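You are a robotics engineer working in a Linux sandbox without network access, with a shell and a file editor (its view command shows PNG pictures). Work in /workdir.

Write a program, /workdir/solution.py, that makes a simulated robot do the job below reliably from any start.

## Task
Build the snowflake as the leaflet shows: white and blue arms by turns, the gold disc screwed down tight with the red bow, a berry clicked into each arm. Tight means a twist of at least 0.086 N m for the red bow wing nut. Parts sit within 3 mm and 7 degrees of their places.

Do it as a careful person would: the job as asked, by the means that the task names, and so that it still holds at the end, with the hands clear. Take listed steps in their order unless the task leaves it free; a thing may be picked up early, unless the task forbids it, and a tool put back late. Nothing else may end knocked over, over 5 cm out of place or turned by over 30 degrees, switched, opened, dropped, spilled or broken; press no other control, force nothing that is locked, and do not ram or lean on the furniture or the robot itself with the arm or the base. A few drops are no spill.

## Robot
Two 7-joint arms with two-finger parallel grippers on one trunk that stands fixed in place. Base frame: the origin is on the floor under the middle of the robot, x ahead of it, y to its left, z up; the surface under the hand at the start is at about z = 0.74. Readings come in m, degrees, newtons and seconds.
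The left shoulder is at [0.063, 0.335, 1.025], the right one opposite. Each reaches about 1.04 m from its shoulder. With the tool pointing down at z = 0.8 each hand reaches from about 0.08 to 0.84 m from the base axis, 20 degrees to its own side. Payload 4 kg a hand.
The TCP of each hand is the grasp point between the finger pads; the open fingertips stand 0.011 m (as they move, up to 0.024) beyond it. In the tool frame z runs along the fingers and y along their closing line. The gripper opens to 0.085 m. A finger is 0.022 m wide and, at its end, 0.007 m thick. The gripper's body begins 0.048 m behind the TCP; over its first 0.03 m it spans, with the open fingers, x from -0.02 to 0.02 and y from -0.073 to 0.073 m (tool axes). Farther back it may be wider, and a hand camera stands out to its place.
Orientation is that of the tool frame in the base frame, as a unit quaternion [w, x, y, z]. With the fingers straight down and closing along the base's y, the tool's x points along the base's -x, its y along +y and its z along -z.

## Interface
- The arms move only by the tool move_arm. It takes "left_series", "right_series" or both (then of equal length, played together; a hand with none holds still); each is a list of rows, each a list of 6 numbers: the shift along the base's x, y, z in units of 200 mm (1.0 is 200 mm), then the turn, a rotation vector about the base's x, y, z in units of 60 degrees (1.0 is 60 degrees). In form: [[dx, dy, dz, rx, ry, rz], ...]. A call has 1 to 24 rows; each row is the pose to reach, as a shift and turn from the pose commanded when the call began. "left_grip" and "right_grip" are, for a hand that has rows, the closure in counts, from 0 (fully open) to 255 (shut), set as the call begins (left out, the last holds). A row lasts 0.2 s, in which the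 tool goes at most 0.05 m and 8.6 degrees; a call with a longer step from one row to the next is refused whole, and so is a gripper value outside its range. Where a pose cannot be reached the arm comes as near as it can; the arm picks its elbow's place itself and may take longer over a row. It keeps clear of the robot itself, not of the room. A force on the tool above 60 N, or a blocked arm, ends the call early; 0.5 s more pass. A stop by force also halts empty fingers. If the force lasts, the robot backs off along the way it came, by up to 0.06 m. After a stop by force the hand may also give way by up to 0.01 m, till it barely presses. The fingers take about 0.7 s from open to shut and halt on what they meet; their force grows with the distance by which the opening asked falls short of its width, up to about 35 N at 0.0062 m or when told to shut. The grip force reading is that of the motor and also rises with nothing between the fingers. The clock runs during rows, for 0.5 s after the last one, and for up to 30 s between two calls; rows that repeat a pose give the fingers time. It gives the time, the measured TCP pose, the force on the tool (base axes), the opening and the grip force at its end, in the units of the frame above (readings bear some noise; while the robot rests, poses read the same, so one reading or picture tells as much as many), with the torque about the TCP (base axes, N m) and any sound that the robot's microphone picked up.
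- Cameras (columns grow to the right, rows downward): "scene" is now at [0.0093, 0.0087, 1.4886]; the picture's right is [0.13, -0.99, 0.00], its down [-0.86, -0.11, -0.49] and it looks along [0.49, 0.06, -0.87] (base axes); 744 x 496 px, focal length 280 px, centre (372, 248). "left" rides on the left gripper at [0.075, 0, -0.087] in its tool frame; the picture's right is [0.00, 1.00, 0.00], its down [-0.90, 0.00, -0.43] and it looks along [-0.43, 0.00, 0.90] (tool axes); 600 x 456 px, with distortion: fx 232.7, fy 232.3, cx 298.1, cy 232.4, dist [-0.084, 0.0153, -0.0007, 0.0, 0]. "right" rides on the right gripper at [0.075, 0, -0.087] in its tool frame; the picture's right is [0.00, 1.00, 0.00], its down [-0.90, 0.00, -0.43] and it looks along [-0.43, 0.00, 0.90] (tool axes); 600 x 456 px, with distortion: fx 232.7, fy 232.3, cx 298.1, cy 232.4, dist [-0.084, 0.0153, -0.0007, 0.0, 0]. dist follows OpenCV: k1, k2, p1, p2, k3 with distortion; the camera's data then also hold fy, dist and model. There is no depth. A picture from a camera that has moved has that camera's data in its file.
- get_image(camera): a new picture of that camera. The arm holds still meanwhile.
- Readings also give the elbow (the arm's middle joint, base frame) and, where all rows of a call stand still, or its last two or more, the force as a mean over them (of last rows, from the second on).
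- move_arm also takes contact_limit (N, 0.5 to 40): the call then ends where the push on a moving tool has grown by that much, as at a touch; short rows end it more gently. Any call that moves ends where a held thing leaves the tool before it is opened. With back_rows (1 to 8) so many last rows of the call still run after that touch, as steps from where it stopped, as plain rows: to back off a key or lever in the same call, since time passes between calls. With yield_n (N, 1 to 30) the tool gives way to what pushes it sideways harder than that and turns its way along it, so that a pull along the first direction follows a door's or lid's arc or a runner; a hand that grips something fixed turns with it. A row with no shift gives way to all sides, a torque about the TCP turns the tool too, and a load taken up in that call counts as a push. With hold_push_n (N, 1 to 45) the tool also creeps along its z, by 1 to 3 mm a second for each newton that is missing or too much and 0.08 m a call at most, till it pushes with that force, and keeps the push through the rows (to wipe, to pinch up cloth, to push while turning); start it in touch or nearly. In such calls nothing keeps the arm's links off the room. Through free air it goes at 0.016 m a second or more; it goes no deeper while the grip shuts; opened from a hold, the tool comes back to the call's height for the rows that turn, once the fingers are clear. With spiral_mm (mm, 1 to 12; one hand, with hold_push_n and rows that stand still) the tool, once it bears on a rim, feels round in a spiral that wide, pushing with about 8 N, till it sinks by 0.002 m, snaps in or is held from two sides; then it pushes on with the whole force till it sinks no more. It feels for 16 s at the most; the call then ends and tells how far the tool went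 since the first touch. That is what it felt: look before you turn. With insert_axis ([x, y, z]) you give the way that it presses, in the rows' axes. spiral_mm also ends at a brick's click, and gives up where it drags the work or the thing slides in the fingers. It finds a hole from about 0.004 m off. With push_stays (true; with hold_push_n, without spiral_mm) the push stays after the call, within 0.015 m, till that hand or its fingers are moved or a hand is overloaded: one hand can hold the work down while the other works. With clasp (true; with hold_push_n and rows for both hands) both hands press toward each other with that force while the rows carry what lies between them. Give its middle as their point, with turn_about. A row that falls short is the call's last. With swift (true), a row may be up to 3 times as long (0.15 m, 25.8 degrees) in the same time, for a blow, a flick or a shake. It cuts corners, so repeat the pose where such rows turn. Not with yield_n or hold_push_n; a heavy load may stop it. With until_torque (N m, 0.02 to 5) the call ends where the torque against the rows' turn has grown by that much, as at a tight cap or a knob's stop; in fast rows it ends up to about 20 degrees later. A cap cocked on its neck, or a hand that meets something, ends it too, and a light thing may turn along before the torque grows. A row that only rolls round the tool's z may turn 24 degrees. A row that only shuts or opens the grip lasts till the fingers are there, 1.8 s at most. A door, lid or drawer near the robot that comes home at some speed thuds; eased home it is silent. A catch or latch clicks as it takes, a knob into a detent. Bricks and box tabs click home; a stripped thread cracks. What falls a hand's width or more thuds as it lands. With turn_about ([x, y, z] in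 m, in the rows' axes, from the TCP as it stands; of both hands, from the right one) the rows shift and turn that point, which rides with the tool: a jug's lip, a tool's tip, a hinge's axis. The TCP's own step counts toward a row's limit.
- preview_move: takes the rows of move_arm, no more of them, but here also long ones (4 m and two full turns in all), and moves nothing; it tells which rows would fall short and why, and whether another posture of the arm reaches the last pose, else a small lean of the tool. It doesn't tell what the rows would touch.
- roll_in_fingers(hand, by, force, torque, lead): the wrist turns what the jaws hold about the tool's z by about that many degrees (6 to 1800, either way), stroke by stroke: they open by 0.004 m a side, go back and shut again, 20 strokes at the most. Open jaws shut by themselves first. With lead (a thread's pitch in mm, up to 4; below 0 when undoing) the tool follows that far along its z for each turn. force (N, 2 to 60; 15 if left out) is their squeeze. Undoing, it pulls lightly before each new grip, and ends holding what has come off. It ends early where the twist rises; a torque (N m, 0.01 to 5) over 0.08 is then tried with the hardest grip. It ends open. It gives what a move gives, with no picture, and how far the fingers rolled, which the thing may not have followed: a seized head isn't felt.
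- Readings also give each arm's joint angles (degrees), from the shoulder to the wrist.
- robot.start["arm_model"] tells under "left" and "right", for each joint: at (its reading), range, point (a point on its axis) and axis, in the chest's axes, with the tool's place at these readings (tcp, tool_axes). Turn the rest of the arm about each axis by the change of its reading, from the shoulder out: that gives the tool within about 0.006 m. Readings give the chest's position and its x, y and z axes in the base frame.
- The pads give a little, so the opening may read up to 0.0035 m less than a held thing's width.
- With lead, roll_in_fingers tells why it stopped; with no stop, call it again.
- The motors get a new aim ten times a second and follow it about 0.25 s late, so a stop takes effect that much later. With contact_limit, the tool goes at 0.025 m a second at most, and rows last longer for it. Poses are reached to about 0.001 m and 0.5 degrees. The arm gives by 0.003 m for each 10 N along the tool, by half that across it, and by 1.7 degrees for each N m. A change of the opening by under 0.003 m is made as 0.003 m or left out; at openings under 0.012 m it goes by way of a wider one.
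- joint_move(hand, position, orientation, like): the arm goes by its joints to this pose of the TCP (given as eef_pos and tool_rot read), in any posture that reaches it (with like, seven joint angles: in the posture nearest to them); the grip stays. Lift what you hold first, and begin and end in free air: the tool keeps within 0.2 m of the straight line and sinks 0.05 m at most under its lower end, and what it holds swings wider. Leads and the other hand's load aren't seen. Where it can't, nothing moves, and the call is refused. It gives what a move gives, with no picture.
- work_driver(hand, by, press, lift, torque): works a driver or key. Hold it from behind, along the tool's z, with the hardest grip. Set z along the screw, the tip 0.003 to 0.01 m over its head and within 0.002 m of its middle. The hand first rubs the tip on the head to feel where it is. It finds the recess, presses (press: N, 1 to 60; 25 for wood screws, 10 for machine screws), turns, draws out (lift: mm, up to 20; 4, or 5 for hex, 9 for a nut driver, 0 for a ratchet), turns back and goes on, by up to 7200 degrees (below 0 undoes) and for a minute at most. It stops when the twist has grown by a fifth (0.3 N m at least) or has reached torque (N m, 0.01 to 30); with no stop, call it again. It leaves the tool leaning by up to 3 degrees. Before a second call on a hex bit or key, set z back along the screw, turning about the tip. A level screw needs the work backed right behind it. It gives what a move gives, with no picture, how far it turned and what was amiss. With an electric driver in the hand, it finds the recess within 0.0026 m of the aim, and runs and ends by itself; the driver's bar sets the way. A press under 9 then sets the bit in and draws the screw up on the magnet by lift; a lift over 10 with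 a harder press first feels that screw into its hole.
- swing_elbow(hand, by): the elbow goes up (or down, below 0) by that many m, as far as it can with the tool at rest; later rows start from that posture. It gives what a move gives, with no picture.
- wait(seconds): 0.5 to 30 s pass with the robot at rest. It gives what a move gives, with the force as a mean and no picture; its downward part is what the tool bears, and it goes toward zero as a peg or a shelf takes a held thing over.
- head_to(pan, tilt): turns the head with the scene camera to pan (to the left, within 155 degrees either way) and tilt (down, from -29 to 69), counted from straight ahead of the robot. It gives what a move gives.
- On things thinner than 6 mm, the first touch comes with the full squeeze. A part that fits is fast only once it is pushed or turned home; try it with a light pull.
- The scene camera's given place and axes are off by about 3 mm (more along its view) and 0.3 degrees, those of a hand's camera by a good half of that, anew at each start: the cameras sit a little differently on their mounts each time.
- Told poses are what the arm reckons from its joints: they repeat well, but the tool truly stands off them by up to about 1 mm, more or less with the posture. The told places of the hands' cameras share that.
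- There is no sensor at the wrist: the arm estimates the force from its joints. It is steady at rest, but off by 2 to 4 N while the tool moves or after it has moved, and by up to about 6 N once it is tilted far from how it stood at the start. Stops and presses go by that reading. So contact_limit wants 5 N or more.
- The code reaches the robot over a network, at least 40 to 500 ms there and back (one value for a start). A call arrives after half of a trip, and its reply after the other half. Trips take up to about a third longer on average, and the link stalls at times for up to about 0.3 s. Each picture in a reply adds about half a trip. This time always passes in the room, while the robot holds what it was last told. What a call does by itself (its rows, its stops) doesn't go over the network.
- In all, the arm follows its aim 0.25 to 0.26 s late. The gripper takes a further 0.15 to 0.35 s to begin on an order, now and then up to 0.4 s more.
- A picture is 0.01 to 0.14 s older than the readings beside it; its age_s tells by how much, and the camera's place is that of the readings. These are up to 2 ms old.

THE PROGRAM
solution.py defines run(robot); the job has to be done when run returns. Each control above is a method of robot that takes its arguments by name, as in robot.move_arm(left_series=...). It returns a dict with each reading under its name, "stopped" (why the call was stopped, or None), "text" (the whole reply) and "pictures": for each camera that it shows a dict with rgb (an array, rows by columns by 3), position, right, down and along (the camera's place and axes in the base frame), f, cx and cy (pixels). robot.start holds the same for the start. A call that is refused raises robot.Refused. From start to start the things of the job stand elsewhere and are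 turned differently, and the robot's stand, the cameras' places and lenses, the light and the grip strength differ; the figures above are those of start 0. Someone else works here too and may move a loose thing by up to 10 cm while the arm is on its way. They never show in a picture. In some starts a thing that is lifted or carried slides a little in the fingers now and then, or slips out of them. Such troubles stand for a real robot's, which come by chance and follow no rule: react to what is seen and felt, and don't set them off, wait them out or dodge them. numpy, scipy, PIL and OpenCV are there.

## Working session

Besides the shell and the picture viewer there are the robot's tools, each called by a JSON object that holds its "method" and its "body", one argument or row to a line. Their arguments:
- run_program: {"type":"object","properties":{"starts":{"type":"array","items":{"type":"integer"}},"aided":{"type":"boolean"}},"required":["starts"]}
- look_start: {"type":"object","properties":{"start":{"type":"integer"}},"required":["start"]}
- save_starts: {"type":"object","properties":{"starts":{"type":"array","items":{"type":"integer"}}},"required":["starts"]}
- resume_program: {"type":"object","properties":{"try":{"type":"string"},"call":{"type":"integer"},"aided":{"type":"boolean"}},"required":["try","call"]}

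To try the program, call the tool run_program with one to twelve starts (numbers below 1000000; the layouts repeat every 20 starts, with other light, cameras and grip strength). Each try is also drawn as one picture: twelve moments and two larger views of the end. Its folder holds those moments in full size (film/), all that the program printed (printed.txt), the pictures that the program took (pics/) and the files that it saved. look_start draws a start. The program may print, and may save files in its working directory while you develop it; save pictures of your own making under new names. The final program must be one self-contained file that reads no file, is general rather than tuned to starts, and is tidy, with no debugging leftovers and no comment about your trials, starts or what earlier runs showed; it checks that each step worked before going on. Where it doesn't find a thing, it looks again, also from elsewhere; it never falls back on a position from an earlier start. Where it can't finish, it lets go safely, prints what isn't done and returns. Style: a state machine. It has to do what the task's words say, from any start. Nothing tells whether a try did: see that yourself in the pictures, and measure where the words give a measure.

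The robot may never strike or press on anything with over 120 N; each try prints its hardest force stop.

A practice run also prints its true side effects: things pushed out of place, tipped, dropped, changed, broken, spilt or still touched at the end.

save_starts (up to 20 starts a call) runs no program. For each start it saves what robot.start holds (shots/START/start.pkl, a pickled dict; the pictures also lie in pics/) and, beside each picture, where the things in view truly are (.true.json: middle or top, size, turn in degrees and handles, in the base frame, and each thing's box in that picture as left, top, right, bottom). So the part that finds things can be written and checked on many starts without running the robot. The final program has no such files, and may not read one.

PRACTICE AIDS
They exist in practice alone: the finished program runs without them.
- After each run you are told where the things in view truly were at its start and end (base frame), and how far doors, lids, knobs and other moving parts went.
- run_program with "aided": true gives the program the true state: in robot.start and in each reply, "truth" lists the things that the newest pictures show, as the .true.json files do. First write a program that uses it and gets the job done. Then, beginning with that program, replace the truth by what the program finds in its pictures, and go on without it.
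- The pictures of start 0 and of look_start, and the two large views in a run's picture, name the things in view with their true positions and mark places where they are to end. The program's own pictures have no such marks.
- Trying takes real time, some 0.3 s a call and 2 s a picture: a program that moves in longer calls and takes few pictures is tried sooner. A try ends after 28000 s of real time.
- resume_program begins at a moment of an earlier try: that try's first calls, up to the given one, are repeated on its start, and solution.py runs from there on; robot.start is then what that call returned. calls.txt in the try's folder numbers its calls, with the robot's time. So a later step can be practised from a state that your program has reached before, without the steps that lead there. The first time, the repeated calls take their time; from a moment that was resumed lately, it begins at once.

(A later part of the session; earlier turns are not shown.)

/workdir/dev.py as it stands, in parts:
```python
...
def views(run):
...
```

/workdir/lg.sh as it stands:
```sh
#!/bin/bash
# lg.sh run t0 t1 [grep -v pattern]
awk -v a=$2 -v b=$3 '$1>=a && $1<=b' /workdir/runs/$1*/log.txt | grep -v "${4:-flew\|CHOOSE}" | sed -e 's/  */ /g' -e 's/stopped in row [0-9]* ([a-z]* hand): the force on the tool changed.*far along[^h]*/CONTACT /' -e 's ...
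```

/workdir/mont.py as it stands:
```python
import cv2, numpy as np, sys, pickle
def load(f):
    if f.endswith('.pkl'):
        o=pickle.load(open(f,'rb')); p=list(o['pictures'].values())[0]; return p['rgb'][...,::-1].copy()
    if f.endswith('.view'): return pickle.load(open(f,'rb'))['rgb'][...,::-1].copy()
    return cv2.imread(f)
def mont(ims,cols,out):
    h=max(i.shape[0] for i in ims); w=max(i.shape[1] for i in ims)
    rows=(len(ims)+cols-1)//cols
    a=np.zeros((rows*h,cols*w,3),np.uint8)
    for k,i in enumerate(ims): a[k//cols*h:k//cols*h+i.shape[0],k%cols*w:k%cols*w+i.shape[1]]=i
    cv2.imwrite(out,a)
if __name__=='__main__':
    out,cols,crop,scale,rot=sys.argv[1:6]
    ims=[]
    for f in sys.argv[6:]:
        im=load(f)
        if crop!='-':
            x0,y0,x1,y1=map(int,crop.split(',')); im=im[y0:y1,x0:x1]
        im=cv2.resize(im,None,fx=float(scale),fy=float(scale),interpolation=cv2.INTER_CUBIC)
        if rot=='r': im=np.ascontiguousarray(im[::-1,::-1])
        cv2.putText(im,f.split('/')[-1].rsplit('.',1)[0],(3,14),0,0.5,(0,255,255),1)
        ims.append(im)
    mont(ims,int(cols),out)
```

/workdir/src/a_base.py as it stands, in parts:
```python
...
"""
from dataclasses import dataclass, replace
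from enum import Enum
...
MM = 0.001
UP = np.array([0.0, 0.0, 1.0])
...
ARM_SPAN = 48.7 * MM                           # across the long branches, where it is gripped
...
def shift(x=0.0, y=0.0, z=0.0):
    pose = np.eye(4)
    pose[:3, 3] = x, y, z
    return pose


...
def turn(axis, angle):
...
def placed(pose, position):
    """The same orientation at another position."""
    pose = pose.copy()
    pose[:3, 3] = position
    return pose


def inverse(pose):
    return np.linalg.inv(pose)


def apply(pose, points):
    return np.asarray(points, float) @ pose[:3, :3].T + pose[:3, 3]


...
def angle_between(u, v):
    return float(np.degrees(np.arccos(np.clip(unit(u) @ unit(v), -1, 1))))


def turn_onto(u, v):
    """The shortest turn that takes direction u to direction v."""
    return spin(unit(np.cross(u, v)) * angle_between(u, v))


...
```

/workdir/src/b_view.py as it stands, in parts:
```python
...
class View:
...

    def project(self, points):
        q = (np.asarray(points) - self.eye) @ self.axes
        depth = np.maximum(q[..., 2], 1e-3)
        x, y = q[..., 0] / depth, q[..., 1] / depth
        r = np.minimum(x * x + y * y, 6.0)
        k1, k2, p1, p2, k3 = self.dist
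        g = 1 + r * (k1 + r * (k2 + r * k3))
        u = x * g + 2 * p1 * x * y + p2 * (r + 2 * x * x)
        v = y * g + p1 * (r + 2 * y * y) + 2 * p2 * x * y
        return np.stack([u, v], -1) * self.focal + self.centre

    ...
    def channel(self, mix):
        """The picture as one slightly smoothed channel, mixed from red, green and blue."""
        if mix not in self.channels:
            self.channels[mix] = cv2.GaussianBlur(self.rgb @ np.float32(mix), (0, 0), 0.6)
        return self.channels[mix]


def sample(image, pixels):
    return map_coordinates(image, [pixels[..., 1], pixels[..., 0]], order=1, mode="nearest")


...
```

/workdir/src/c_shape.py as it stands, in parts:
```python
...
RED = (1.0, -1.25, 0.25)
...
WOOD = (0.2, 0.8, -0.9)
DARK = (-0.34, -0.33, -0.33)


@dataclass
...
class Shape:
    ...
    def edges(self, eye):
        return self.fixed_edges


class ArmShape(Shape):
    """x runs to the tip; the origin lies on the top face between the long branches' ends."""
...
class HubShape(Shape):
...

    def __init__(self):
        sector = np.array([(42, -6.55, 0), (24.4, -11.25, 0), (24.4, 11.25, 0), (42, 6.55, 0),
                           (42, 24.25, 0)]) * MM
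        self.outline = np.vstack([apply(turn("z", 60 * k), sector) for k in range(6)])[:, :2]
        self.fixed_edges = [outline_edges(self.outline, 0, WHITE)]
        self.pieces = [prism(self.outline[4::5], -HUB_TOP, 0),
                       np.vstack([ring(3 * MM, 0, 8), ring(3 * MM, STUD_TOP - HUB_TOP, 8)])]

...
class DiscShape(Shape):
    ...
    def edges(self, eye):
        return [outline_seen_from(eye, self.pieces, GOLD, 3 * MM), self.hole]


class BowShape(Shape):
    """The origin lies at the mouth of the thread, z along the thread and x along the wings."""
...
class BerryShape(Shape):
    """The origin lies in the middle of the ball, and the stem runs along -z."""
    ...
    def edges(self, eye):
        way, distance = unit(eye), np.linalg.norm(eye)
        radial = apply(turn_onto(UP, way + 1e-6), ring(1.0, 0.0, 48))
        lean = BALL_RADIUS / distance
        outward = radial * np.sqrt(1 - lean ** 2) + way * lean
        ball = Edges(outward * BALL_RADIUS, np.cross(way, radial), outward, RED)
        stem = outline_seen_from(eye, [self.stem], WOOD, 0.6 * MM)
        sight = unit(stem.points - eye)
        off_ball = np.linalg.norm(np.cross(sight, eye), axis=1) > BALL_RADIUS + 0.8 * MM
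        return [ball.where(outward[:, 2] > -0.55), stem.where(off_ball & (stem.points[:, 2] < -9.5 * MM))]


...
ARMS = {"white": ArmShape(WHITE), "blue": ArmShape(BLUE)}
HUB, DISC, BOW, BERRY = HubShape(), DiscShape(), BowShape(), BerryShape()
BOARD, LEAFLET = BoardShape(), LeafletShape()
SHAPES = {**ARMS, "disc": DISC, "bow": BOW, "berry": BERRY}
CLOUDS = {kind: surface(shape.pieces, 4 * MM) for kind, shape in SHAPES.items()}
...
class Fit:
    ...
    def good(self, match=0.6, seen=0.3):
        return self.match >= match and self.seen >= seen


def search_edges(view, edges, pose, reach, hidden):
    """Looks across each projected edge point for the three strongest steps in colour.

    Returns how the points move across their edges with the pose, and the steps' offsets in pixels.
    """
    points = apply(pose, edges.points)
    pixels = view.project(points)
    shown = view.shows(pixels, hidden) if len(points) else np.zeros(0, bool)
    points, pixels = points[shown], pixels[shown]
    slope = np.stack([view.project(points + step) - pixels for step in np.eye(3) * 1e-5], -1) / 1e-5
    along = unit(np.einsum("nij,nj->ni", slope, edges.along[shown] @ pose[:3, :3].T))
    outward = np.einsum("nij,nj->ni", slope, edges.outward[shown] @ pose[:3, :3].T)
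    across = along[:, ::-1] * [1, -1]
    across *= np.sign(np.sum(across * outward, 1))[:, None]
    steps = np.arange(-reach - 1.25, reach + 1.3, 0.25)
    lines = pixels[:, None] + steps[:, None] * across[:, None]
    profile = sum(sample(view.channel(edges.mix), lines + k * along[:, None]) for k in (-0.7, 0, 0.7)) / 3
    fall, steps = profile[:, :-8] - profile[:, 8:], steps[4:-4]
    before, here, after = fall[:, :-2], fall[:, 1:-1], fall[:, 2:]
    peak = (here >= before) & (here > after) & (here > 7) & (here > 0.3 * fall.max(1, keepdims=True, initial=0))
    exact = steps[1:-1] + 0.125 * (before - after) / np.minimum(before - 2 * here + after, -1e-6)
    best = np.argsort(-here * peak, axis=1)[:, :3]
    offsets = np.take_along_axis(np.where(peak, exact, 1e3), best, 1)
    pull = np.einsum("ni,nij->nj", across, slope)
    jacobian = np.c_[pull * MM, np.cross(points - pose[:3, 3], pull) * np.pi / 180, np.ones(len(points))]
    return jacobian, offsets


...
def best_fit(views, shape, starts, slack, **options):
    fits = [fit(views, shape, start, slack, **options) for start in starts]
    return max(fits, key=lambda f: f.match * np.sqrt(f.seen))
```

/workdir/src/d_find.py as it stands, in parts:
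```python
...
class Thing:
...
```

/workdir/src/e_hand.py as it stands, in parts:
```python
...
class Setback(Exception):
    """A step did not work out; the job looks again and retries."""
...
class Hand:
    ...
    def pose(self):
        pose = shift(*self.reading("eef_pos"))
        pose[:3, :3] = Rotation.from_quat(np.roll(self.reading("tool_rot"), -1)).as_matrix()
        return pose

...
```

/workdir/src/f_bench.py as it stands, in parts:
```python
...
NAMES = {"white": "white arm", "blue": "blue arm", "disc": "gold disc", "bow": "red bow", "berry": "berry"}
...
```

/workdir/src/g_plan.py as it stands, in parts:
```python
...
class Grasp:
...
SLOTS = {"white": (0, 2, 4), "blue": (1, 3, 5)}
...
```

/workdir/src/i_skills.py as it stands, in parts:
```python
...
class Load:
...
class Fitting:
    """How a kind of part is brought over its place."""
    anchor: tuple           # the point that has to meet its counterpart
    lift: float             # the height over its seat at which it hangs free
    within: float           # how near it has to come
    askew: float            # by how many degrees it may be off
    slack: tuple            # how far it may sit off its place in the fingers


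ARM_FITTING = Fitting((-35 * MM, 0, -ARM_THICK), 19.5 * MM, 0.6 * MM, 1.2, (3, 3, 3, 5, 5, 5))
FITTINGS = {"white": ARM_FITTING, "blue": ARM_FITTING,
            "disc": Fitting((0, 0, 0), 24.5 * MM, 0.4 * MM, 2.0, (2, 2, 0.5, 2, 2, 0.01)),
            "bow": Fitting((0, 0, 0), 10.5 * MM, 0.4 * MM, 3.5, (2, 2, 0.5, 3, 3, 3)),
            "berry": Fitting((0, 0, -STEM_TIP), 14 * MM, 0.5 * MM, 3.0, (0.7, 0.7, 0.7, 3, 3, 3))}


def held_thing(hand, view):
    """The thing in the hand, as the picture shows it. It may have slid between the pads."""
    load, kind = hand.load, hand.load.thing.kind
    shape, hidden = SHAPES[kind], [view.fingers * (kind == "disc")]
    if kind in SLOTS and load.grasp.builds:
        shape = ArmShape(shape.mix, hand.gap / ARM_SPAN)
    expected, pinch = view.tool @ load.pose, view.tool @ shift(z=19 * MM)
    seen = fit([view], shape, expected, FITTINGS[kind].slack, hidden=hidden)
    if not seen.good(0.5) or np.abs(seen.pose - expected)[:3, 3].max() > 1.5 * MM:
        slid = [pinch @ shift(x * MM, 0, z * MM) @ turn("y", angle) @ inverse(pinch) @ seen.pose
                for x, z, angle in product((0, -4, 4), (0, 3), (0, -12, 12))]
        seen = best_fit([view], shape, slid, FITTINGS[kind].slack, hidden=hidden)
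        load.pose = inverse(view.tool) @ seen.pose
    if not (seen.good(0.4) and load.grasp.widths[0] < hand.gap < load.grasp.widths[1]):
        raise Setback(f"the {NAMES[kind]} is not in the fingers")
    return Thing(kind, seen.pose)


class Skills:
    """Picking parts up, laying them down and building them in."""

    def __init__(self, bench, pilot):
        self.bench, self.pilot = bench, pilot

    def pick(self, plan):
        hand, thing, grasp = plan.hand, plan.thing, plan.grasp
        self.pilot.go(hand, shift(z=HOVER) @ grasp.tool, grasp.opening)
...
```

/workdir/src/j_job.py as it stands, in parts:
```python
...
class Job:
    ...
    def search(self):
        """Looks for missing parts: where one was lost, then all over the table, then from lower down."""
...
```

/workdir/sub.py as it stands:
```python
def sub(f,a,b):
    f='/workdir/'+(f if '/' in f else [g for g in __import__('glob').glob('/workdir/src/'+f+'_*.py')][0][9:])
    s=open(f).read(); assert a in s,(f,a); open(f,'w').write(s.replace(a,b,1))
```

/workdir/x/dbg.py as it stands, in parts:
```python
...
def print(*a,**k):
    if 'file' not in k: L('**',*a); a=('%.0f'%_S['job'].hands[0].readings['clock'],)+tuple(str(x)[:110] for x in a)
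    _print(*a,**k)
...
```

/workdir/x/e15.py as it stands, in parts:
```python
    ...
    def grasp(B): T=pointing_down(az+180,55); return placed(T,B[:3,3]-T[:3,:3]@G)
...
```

View /workdir/o.png

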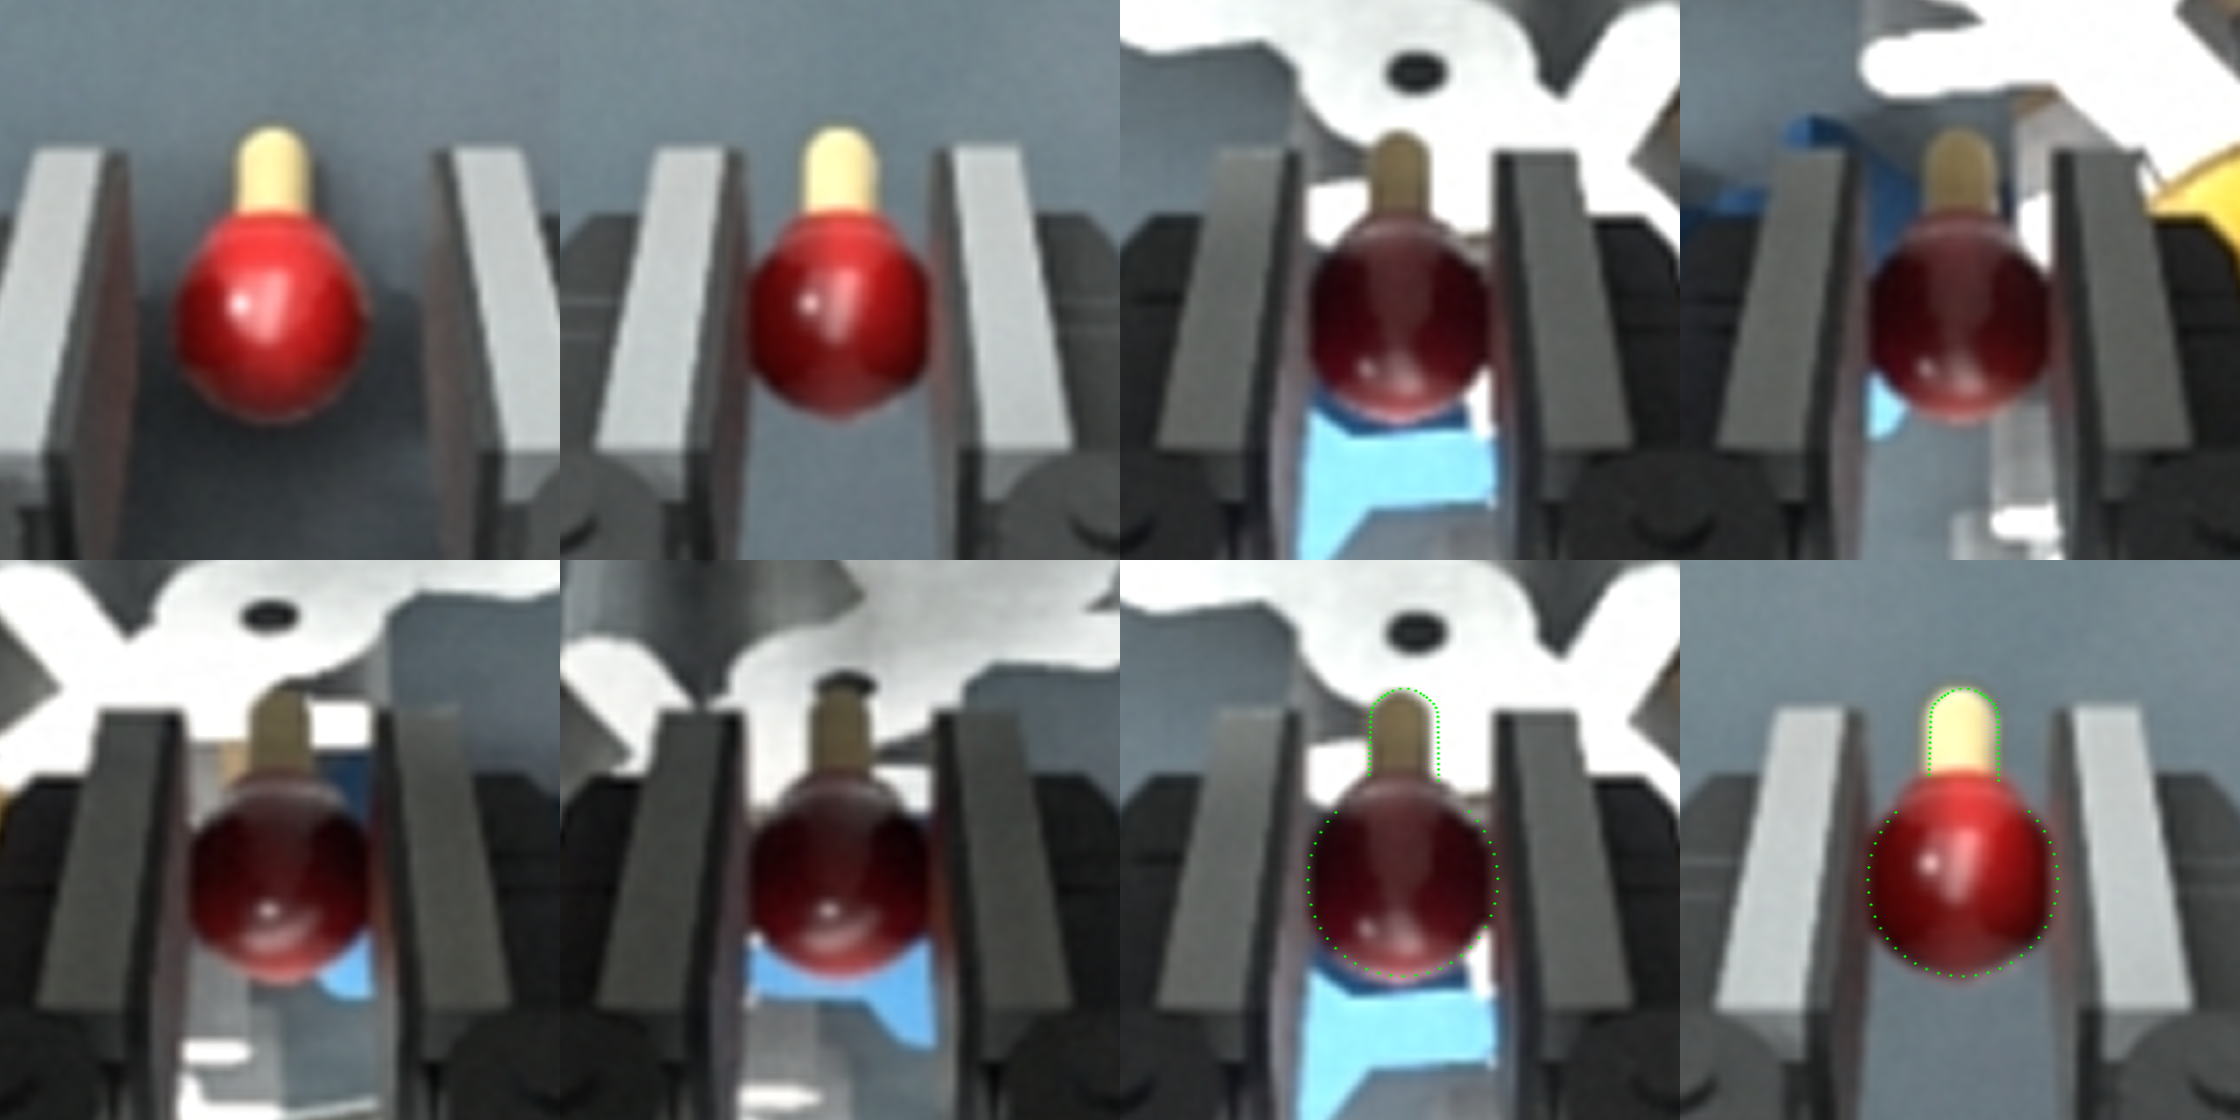

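```bash
cd /workdir && W=230 ./lg.sh 022_start47 850 1000 "CHOOSE\|look\|grip\|sink\|PICK\|PLACE\|APPR" | head -42; echo; ./lg.sh 022_start22 880 966 "CHOOSE\|look\|flew"
```

```text
 853.1 flew right [529.9 -213.7 802.6] ypr[-120.2 2.7 -179.8] [49. 54. 63. 101. -58. 62. -85.]
 857.8 plan berry [528.7 -215.2 757.2] ypr[60. 71. -0.1] dinf right cost 2.2 g0.0 key None tool [530.2 -212.6 777.2] ypr[-119.9 0. -180. ] place [528.9 -215.4 757.1] ypr[60. 71. 0.]
 865.8 flew right [359.1 -449.9 1000.4] ypr[-0.1 0.1 -179.7] [29. 7. 58. 111. -6. 66. 31.]
 871.2 flew right [530.2 -212.6 827.6] ypr[-119.8 0.3 -180. ] [51. 54. 66. 98. -54. 66. -89.]
 871.2 saw ber[534, -216, 757]t91 missing []
 871.2 plan berry [533.8 -215.7 756.6] ypr[-115.3 88.9 -175.4] d0.17 right cost 2.6 g0.4 key None tool [533.8 -215.7 776.6] ypr[-119.9 0. -180. ] place [563.9 -250.3 757.1] ypr[90. 71. 0.]
 879.4 flew right [359.5 -449.8 1000.6] ypr[-0.2 0.2 -179.8] [29. 7. 58. 111. -7. 66. 31.]
 885.0 flew right [534. -215.7 826.6] ypr[-119.7 0. -179.8] [51. 54. 66. 97. -54. 66. -88.]
 894.5 held [0.5 0.3 20.4] ypr[167.8 -89.1 -169.3] m 0.88 [0.74 1. ]
 894.5 ** place: the right hand was stopped: it has no way to go
 894.5 RECOVER call 596 cpu 81
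 895.6 held [0.5 0.3 20.4] ypr[166.6 -89.1 -168.1] m 0.88 [0.74 1. ]
 895.6 saw missing ['berry']
 906.1 flew right [600. -349.2 800.8] ypr[90.2 20.2 -179.8] [22. 50. 23. 84. 3. 51. 82.]
 911.1 plan berry [599.6 -355.8 757.5] ypr[-89.9 70.9 0.6] dinf right cost 2.0 g1.2 key None tool [599.6 -348.8 777.5] ypr[89.5 0. 180. ] place [598.9 -215.2 757.1] ypr[180. 71. 0.]
 915.6 flew right [599.2 -349.1 826.8] ypr[89.8 0. 180. ] [3. 44. 10. 84. -8. 53. 98.]
 915.6 saw ber[600, -356, 757]t73 missing []
 915.6 plan berry [600.3 -355.9 756.6] ypr[-86.6 73.2 0.2] d0.18 right cost 2.0 g1.2 key None tool [599.9 -348.9 776.6] ypr[93.2 0. 180. ] place [598.9 -215.2 757.1] ypr[180. 71. 0.]
 919.7 flew right [599.2 -348.9 826.9] ypr[93.5 0. 180. ] [3. 44. 8. 84. -7. 53. 101.]
 926.4 held [-7.3 -0.1 19.7] ypr[179.7 -71.5 178.9] m 0.77 [0.55 0.95]
 930.5 flew right [605.5 -215.4 801.1] ypr[0.9 2.2 179.9] [29. 52. 33. 79. -30. 60. 11.]
 935.1 plan berry [598.7 -215.2 757. ] ypr[-179.1 71. 0.6] dinf right cost 1.5 g1.2 key None tool [605.7 -215.1 777. ] ypr[0.3 0. 180. ] place [598.9 -215.2 757.1] ypr[180. 71. 0.]
 939.2 flew right [604.9 -215.4 827.8] ypr[0.5 0. 180. ] [30. 48. 33. 81. -28. 59. 10.]
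 939.2 saw ber[599, -215, 757]t73 missing []
 939.2 plan berry [599. -215. 756.6] ypr[-179.1 73.1 -0. ] d0.18 right cost 1.5 g1.2 key None tool [606. -214.9 776.6] ypr[0.9 0. 180. ] place [598.9 -215.2 757.1] ypr[180. 71. 0.]
 943.5 flew right [605.7 -215.3 826.5] ypr[0.9 0. 179.9] [30. 49. 33. 80. -28. 59. 10.]
 950.7 held [-6.9 0.2 19.7] ypr[179.3 -72. -179.5] m 0.73 [0.73 0.74]
 952.7 flew right [606. -215.6 801.4] ypr[-0.1 1.9 179.9] [29. 52. 32. 79. -29. 60. 9.]
 957.4 plan berry [598.9 -215.8 757.5] ypr[-179.9 71.2 -0.1] dinf right cost 1.5 g1.2 key None tool [605.9 -215.8 777.5] ypr[0.2 0. 180. ] place [598.9 -215.2 757.1] ypr[180. 71. 0.]
 961.1 flew right [605.3 -216.2 827.7] ypr[0.5 0. 179.9] [30. 49. 33. 81. -29. 59. 10.]
 961.1 saw ber[599, -216, 757]t73 missing []
 961.1 plan berry [598.6 -216. 756.6] ypr[179.6 73.1 0.1] d0.18 right cost 1.5 g1.2 key None tool [605.6 -216.1 776.6] ypr[-0.5 0. 180. ] place [598.9 -215.2 757.1] ypr[180. 71. 0.]
 965.1 flew right [605.3 -216.1 826.4] ypr[-0.1 -0. 179.9] [30. 49. 34. 81. -29. 59. 9.]
 971.8 held [-6.8 0.2 20. ] ypr[179.1 -72.2 -179.4] m 0.71 [0.7 0.71]
 973.8 flew right [606.4 -215.8 802.8] ypr[-0.1 2.1 180. ] [29. 52. 32. 79. -30. 60. 10.]
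 978.4 plan berry [598.3 -215.2 756.9] ypr[179.8 71. -0.4] dinf right cost 1.6 g1.2 key None tool [605.3 -215.2 776.9] ypr[0.2 0. 180. ] place [598.9 -215.2 757.1] ypr[180. 71. 0.]
 982.1 flew right [604.3 -215.3 827.5] ypr[0.5 -0.2 179.9] [30. 48. 34. 81. -29. 59. 10.]
 982.1 saw ber[598, -216, 757]t73 missing []
 982.1 plan berry [598.1 -215.5 756.6] ypr[-179.7 73.1 -0. ] d0.18 right cost 1.5 g1.2 key None tool [605.1 -215.5 776.6] ypr[0.4 0. 180. ] place [598.9 -215.2 757.1] ypr[180. 71. 0.]
 986.4 flew right [604.4 -215.5 826.4] ypr[0.5 -0.2 179.9] [30. 49. 34. 81. -29. 59. 10.]
 994.8 held [-7.4 0.1 19.2] ypr[179.7 -72.1 -179.6] m 0.83 [0.7 0.93]
 996.8 flew right [605.8 -215.5 801.8] ypr[0.5 2.1 179.8] [29. 52. 33. 79. -30. 60. 10.]

 881.8 held [-10.3 -0.5 23.6] ypr[-180. -22.7 -179.3] m 0.69 [0.54 0.8 ]
 881.8 saw missing ['berry']
 881.8 PLACE call 540 cpu 65
 881.8 ** place: the left hand was stopped: it has no way to go
 881.8 RECOVER call 540 cpu 66
 884.5 held [-10.3 -0.5 23.5] ypr[180. -23.6 -179.5] m 0.70 [0.57 0.8 ]
 884.5 saw ber[639, 48, 757]t90 missing ['berry']
 884.5 PLACE call 542 cpu 67
 887.7 held [-10.4 -0.4 23.5] ypr[179.9 -23.1 -179.6] m 0.68 [0.71 0.65]
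 887.7 seat ('berry', 2) [489.6 118.5 774.2] ypr[0. 0. 0.] m 0.92 seen 0.61
 889.1 held [-8.7 -0.5 21.7] ypr[179.9 -21.8 -179.5] m 0.41 [0.6 0.25]
 889.1 seat ('berry', 2) [489.6 118.5 774.3] ypr[0. 0. 0.] m 0.92 seen 0.53
 890.8 held [-8.9 -0.6 21.6] ypr[179.8 -21.9 -178.7] m 0.48 [0.69 0.32]
 890.8 seat ('berry', 2) [489.4 118.4 774.3] ypr[0. 0. 0.] m 0.92 seen 0.53
 893.1 sink 6.3 of 7.0 [-0.7 -0.4 3. ] None 
 894.9 sink 4.0 of 9.9 [-2.7 0.3 14.7] None 
 897.4 grip 24.0 -> 23.6 0.0
 899.0 seat ('berry', 2) [489.1 118.5 774.5] ypr[0. 0. 0.] m 0.85 seen 0.86
 899.0 seated ('berry', 2) [0.2 -0.2 4.1] ypr[-0. 0. -0.] m 0.95 seen 1.00
 914.4 sink 5.9 of 16.1 [0.3 0.3 1.3] CONTACT he tool got 
 916.0 seat ('berry', 2) [489.8 118.2 774.5] ypr[0. 0. 0.] m 0.96 seen 0.74
 916.0 seated ('berry', 2) [-0.5 -0.6 3.9] ypr[0. -0. -0.] m 1.00 seen 1.00
 931.6 sink 6.0 of 15.9 [-1.2 -0.4 1.7] CONTACT he tool got 
 933.7 seat ('berry', 2) [490. 118.2 774.7] ypr[0. 0. 0.] m 0.95 seen 0.74
 933.7 seated ('berry', 2) [-0.2 -0.1 4. ] ypr[0. -0. -0.] m 1.00 seen 1.00
 948.9 sink 11.2 of 16.0 [-1.5 -0.3 9.5] None heard: snap
 950.5 ** place: the berry does not click home
 950.5 RECOVER call 574 cpu 69
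 951.5 saw ber[594, 268, 756]t91 ber[490, 118, 775]t73 missing []
 951.5 plan berry [489.9 117.9 774.5] ypr[-37. 73. 0.1] d0.18 right cost 5.6 g0.0 key ('berry', 1) tool [500.5 109.9 790.9] ypr[142.9 -55. 180. ] place [568.3 119.2 774.7] ypr[-20. 0. 0.]
 951.5 APPROACH call 576 cpu 70
 964.9 saw ber[594, 269, 757]t90 ber[486, 121, 757]t73 missing []
 964.9 plan none
 964.9 ** approach: there is no way to take the berry
 964.9 RECOVER call 579 cpu 72
```

```bash
cd /workdir && for r in 022_start33 022_start22; do echo == $r; W=80 ./lg.sh $r 60 420 | grep "held\|PICK\|\*\*" | awk '/PICK/{printf "\n"} !/PICK/{gsub(/ypr/,""); $1=""; $2=""; sub(/ m .*/,""); printf "%s |",$0}'; done; echo; ./lg.sh 022_start33 1425 1460 "CHOOSE"; grep -c "left the tool" runs/02[12]*/log.txt
```

```text
== 022_start33

  [0.6 -0.1 6.9] [-0.1 0.1 -179.7] |  [0.6 -0.1 6.9] [-0.1 -0. -179.6] |  [0.7 -0.1 6.8] [-0.1 0.2 -179.6] |
  [0.4 -0.1 6.6] [-179.7 0.2 -180. ] |  [0.1 -0.1 7. ] [-179.8 0.4 -180. ] |  [0.1 -0.1 7. ] [-179.8 0.4 180. ] |
  [0.2 -0.6 16.1] [-0. -0.7 -179.8] |  [0.2 -0.6 16.1] [0. -0.7 -179.8] |  [0.4 -0.6 15.8] [0. -0.5 -179.7] |
  [-1.5 -0.6 6.1] [180. 0.3 -179.9] |  [-1.4 -0.6 6. ] [180. 0.1 179.9] |  [-1.3 -0.6 5.9] [180. 0.1 180. ] |
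  [-1.4 0. 9.8] [-179.8 0.4 179.2] |  [-1.2 0. 9.6] [-179.8 0.1 179.3] |  [-1.1 0. 9.5] [-179.8 -0.1 179.2] |  [-1.1 0. 9.4] [-179.8 -0.1 179.2] |
  [-0.7 -0.1 7.8] [-179.7 0.4 179.9] |  [-0.7 -0.1 7.8] [-179.7 0.5 180. ] |  [-0.7 -0.1 7.7] [-179.6 0.4 180. ] |
  [1.2 -0.1 29. ] [120. -0.3 -179.9] |  [1. -0.1 29.2] [120. -0.3 -179.3] |  [1. -0. 29.1] [120. -0.3 -179.5] |
  [0.3 0.1 26.6] [-91.3 -1.5 -178.5] |  [0.3 -0.1 26.5] [-90.3 -0. -178.1] |  [0.4 0. 26.6] [-90.6 -0.7 -179.3] |== 022_start22

  [-0.1 -0.6 6.5] [-179.9 0.4 -179.9] |  [0. -0.6 6.3] [-179.9 0.1 -179.9] |  [-0. -0.6 6.4] [-179.9 0.2 -179.9] |  [-0. -0.6 6.4] [-179.9 0.2 -179.9] |
  [-0.5 -0.5 6.4] [-179.5 0.1 -180. ] |  [-0.5 -0.5 6.5] [-179.5 0.2 -179.8] |  [-0.5 -0.5 6.4] [-179.5 0.1 -179.9] |
  [-0.5 -0.5 6.8] [0.2 0.6 -180. ] |  [-0.5 -0.5 6.8] [0.2 0.5 -180. ] |  [-0.5 -0.5 6.8] [0.2 0.6 180. ] |
  [-1.5 -0.5 6.8] [-180. 0.2 -180. ] |  [-1.4 -0.5 6.6] [-180. 0.1 -180. ] |  [-1.5 -0.5 6.7] [-180. 0.1 179.9] |
  [-1.9 -0.1 6.4] [-178. -6.8 178.4] |  [-2.2 -0.1 6.7] [-178. -6.5 178.5] |  [-2.3 -0.1 6.8] [-178. -6.4 178.4] |
  [-1.1 -0.5 6.6] [-0.2 0.5 -179.9] |  [-1. -0.5 6.6] [-0.2 0.5 -179.9] |  [-1. -0.5 6.6] [-0.2 0.5 -180. ] |
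  [0.2 -0.5 29.1] [0.3 -0.8 -179.5] |  [-0. -0.4 29.2] [0.3 -0.2 -179. ] |  [-0. -0.4 29.1] [0.3 -0. 179.9] |  [-0. -0.4 29.2] [0.3 -0.3 179.9] |  [-0. -0.3 29.1] [0.3 0.1 179.3] |  [-0. -0.3 29.1] [0.3 0.2 179.3] |
  [-0.5 -0.2 28.4] [-88.7 -0.3 -177.9] |  [-0.4 0.3 28.4] [-90.9 -3.1 -178. ] |  [-0.3 0.2 28.5] [-90.9 -3. -179.3] |  [-0.3 0.2 28.6] [-90.7 -2.6 -179.8] |  [-0.3 0.4 28.6] [-91.5 -3.9 -179.5] |
1426.0 grip 12.0 -> 15.6 19.7
1427.5 look 203 call 846 left [478. -167.3 826.7] ypr[-119.4 -0.1 -179.8] gap 0.0156
1427.5 held [0.2 -0. 19.7] ypr[172.8 -86.6 -174.8] m 0.74 [0.44 0.98]
1427.5 PLACE call 846 cpu 161
1430.1 flew left [369.5 -170.9 801.8] ypr[-119.3 17.9 -179.2] [59. 60. -16. 59. 30. 76. 40.]
1432.2 sink 23.3 of 25.0 [-0.5 0.1 4.3] None 
1434.0 grip 24.0 -> 24.4 0.0
1435.6 plan berry [373.3 -165.6 759.7] ypr[59.3 71.1 -0.7] dinf left cost 2.5 g0.0 key None tool [374.8 -163. 779.7] ypr[-120. 0. -180.] place [477.8 -165.4 757.1] ypr[60. 71. 0.]
1435.6 APPROACH call 850 cpu 163
1439.8 flew left [374.5 -163.2 830.2] ypr[-119.8 -0. -179.7] [45. 51. -25. 72. 22. 61. 47.]
1439.8 look 204 call 852 left [374.2 -163.6 830.4] ypr[-119.8 0. -179.8] gap 0.0244
1439.8 saw ber[369, -162, 757]t73 missing []
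1439.8 plan berry [368.9 -162.1 756.6] ypr[69.2 73.1 0.1] d0.18 left cost 2.5 g0.0 key None tool [369.9 -159.3 776.6] ypr[-110.9 0. -180. ] place [477.8 -165.4 757.1] ypr[60. 71. 0.]
1439.8 PICK call 852 cpu 165
1443.8 flew left [370.2 -159.7 826.6] ypr[-110.9 -0.1 -179.8] [46. 51. -23. 74. 20. 59. 39.]
1447.3 sink 27.6 of 28.0 [1.7 1.6 0.5] None 
1447.3 look 205 call 856 left [369.7 -159.9 777.3] ypr[-110.9 0. -179.9] gap 0.0244
1449.0 grip 12.0 -> 15.6 20.4
1450.5 look 206 call 859 left [369.7 -160.2 826.7] ypr[-110.9 -0. -179.9] gap 0.0156
1450.5 held [2.4 -0.6 20.4] ypr[179.9 -73.6 179.1] m 0.91 [0.79 1. ]
1450.5 PLACE call 859 cpu 165
1453.1 ** place: the left hand was stopped: stopped in row 7 (left hand): the held thing left the tool; the commanded pose is now the measured one
1453.1 RECOVER call 860 cpu 165
1454.4 look 207 call 862 left [478.8 -163.9 835. ] ypr[-119.2 2.2 -179.7] gap 0.012
1454.4 saw ber[483, -175, 757]t73 missing []
1454.4 plan berry [482.8 -175.2 756.6] ypr[56.8 73. 0.2] d0.18 left cost 1.3 g0.0 key ('berry', 0) tool [490.1 -164.1 772.9] ypr[-123.4 -55. -180. ] place [512.9 -1.9 774.4] ypr[-100. 0. 0.]
1454.4 APPROACH call 862 cpu 166
1459.4 flew left [490.3 -164.2 823. ] ypr[-123.5 -54.9 180. ] [6. 79. -56. 59. 0. 59. 96.]
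1459.4 look 208 call 864 left [490. -164.7 823.2] ypr[-123.4 -54.9 179.9] gap 0.0239
1459.4 saw ber[482, -176, 757]t72 missing []
1459.4 plan berry [481.6 -176.4 756.6] ypr[55.9 71.8 0. ] d0.18 left cost 0.9 g0.0 key ('berry', 0) tool [489. -165.5 772.9] ypr[-124.1 -55. 180. ] place [512.9 -1.9 774.4] ypr[-100. 0. 0.]
1459.4 PICK call 864 cpu 167
runs/021_start27/log.txt:1
runs/022_start22/log.txt:0
runs/022_start33/log.txt:1
runs/022_start47/log.txt:0
```

```bash
cd /workdir && python3 - <<'E'
from sub import sub
sub('c','''DARK = (-0.34, -0.33, -0.33)
''','''DARK = (-0.34, -0.33, -0.33)
ANY = None          # a step in any colour, either way
''')
sub('c','''    profile = sum(sample(view.channel(edges.mix), lines + k * along[:, None]) for k in (-0.7, 0, 0.7)) / 3
    fall, steps = profile[:, :-8] - profile[:, 8:], steps[4:-4]
''','''    mixes = [edges.mix] if edges.mix else [(0.6, 0, 0), (0, 0.6, 0), (0, 0, 0.6)]
    profiles = np.array([sum(sample(view.channel(mix), lines + k * along[:, None]) for k in (-0.7, 0, 0.7)) / 3
                         for mix in mixes])
    falls, steps = profiles[..., :-8] - profiles[..., 8:], steps[4:-4]
    fall = falls[0] if edges.mix else np.linalg.norm(falls, axis=0)
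''')
sub('c','''    def __init__(self):
        lifts =''','''    def __init__(self, ball_mix, stem_mix):
        self.ball_mix, self.stem_mix = ball_mix, stem_mix
        lifts =''')
sub('c','np.cross(way, radial), outward, RED)','np.cross(way, radial), outward, self.ball_mix)')
sub('c','[self.stem], WOOD, 0.6 * MM)','[self.stem], self.stem_mix, 0.6 * MM)')
sub('c','BowShape(), BerryShape()','BowShape(), BerryShape(RED, WOOD)\nSHADED_BERRY = BerryShape(ANY, ANY)')
sub('b','''    def project(self, points):''','''    def within(self, frame):
        """The same picture, with its camera given in another frame."""
        view = copy(self)
        view.pose = inverse(frame) @ self.pose
        view.eye, view.axes = view.pose[:3, 3], view.pose[:3, :3]
        return view

    def project(self, points):''')
sub('a','from dataclasses','from copy import copy\nfrom dataclasses')
s=open('src/i_skills.py').read()
a=s.index('def held_thing'); b=s.index('class Skills')
s=s[:a]+'''def held_thing(hand, view, tolerance=0.7 * MM):
    """The thing in the hand. Its place between the pads is revised if the picture shows that it has slid.

    Only an arm is large enough to show how far it lies along the line of sight, which is z here.
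    """
    load, kind = hand.load, hand.load.thing.kind
    if not load.grasp.widths[0] < hand.gap < load.grasp.widths[1]:
        raise Setback(f"the {NAMES[kind]} is not in the fingers")
    shape = SHADED_BERRY if kind == "berry" else SHAPES[kind]
    if kind in SLOTS and load.grasp.builds:
        shape = ArmShape(shape.mix, hand.gap / ARM_SPAN)
    sight = placed(turn_onto(UP, (load.pose - hand.mount)[:3, 3] * [1, 0, 1]), [0, 0, 19 * MM])
    seen_from, expected = [view.within(view.tool @ sight)], inverse(sight) @ load.pose
    options = dict(slack=FITTINGS[kind].slack, hidden=[view.fingers * (kind == "disc")], reaches=(3, 2, 1.5))
    seen = fit(seen_from, shape, expected, **options)
    if not seen.good(0.7):
        slid = [shift(x * MM) @ turn("y", angle) @ expected for x in (-6, -4, -2, 2, 4, 6) for angle in (0, -10, 10)]
        other = best_fit(seen_from, shape, slid, **options)
        seen = other if other.match > seen.match + 0.1 else seen
    moved = np.linalg.norm(apply(seen.pose, CLOUDS[kind]) - apply(expected, CLOUDS[kind]), axis=1).max()
    if seen.good(0.55) and (moved > tolerance or kind in SLOTS):
        load.pose = sight @ seen.pose
    elif not seen.good(0.4):
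        raise Setback(f"the {NAMES[kind]} is not to be seen in the fingers")
    return Thing(kind, view.tool @ load.pose)


'''+s[b:]
s=s.replace('''0.6 * MM, 1.2, (3, 3, 3, 5, 5, 5))''','''0.6 * MM, 1.2, (3, 2, 3, 3, 5, 3))''').replace('2.0, (2, 2, 0.5, 2, 2, 0.01))','2.0, (2, 1, 0.3, 0.5, 2, 0.01))').replace('3.5, (2, 2, 0.5, 3, 3, 3))','3.5, (2, 1, 0.1, 0.3, 1, 0.3))').replace('3.0, (0.7, 0.7, 0.7, 3, 3, 3))','3.0, (2, 1, 0.05, 2, 1, 0.5))')
s=s.replace("# how far it may sit off its place in the fingers","# how far it may have slid in the fingers")
open('src/i_skills.py','w').write(s)
E
cat > x/t12.py <<'E'
from dev import *
import re,sys
class H: pass
for run in sys.argv[2:]:
    V=views(run); d=glob.glob(f'runs/{run}*')[0]; cur=None; load=None; out=[]
    for l in open(d+'/log.txt'):
        m=re.search(r'look (\d+)',l)
        if m: cur=int(m[1])
        m=re.search(r'plan (\w+) ',l)
        if m: kind=m[1]
        if 'PICK' in l:
            if len(out)>1: print(' '.join(out))
            load=None; out=[]
        m=re.search(r'held \[(.*?)\] ypr\[(.*?)\]',l)
        if m and kind==sys.argv[1]:
            v=V[cur]; h=H(); h.gap=v.gap; h.mount=inverse(v.tool)@v.pose
            first=load is None
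            if first:
                P=shift(*np.array(m[1].split(),float)*MM); P[:3,:3]=Rotation.from_euler('ZYX',np.array(m[2].split(),float),degrees=True).as_matrix()
                load=Load(Thing(kind,P),Grasp(None,0,(),(0,1),builds=True),P); P0=P
            h.load=load; fs=[]; f0=fit
            def fit(*a,**k): r=f0(*a,**k); fs.append(r); return r
            old=load.pose.copy()
            try: held_thing(h,v,0.0); an=FITTINGS[kind].anchor; e=(apply(load.pose,an)-apply(P0,an))*1e3; out.append(f'{cur}:[{e[0]:.1f} {e[1]:.1f} {e[2]:.1f} r{angle_between(load.pose[:3,2],P0[:3,2]):.0f} m{fs[0].match:.2f}]')
            except Setback: out.append(f'{cur}:LOST m{fs[0].match:.2f}')
            fit=f0
            if first: P0=load.pose.copy()
            load.pose=P0.copy()
E
./py x/t12.py berry 022_start47 022_start33 022_start22 | cut -c1-250;  ./py x/t12.py bow 022_start47 022_start33 022_start22; ./py x/t12.py disc 022_start47 022_start33 022_start22
```

```text
Traceback (most recent call last):
  File "/workdir/x/t12.py", line 24, in <module>
    try: held_thing(h,v,0.0); an=FITTINGS[kind].anchor; e=(apply(load.pose,an)-apply(P0,an))*1e3; out.append(f'{cur}:[{e[0]:.1f} {e[1]:.1f} {e[2]:.1f} r{angle_between(load.pose[:3,2],P0[:3,2]):.0f} m{fs[0].match:.2f}]')
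                                                                                                                                                                                                        ~~^^^
IndexError: list index out of range
Traceback (most recent call last):
  File "/workdir/x/t12.py", line 24, in <module>
    try: held_thing(h,v,0.0); an=FITTINGS[kind].anchor; e=(apply(load.pose,an)-apply(P0,an))*1e3; out.append(f'{cur}:[{e[0]:.1f} {e[1]:.1f} {e[2]:.1f} r{angle_between(load.pose[:3,2],P0[:3,2]):.0f} m{fs[0].match:.2f}]')
                                                                                                                                                                                                        ~~^^^
IndexError: list index out of range
Traceback (most recent call last):
  File "/workdir/x/t12.py", line 24, in <module>
    try: held_thing(h,v,0.0); an=FITTINGS[kind].anchor; e=(apply(load.pose,an)-apply(P0,an))*1e3; out.append(f'{cur}:[{e[0]:.1f} {e[1]:.1f} {e[2]:.1f} r{angle_between(load.pose[:3,2],P0[:3,2]):.0f} m{fs[0].match:.2f}]')
                                                                                                                                                                                                        ~~^^^
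IndexError: list index out of range
```

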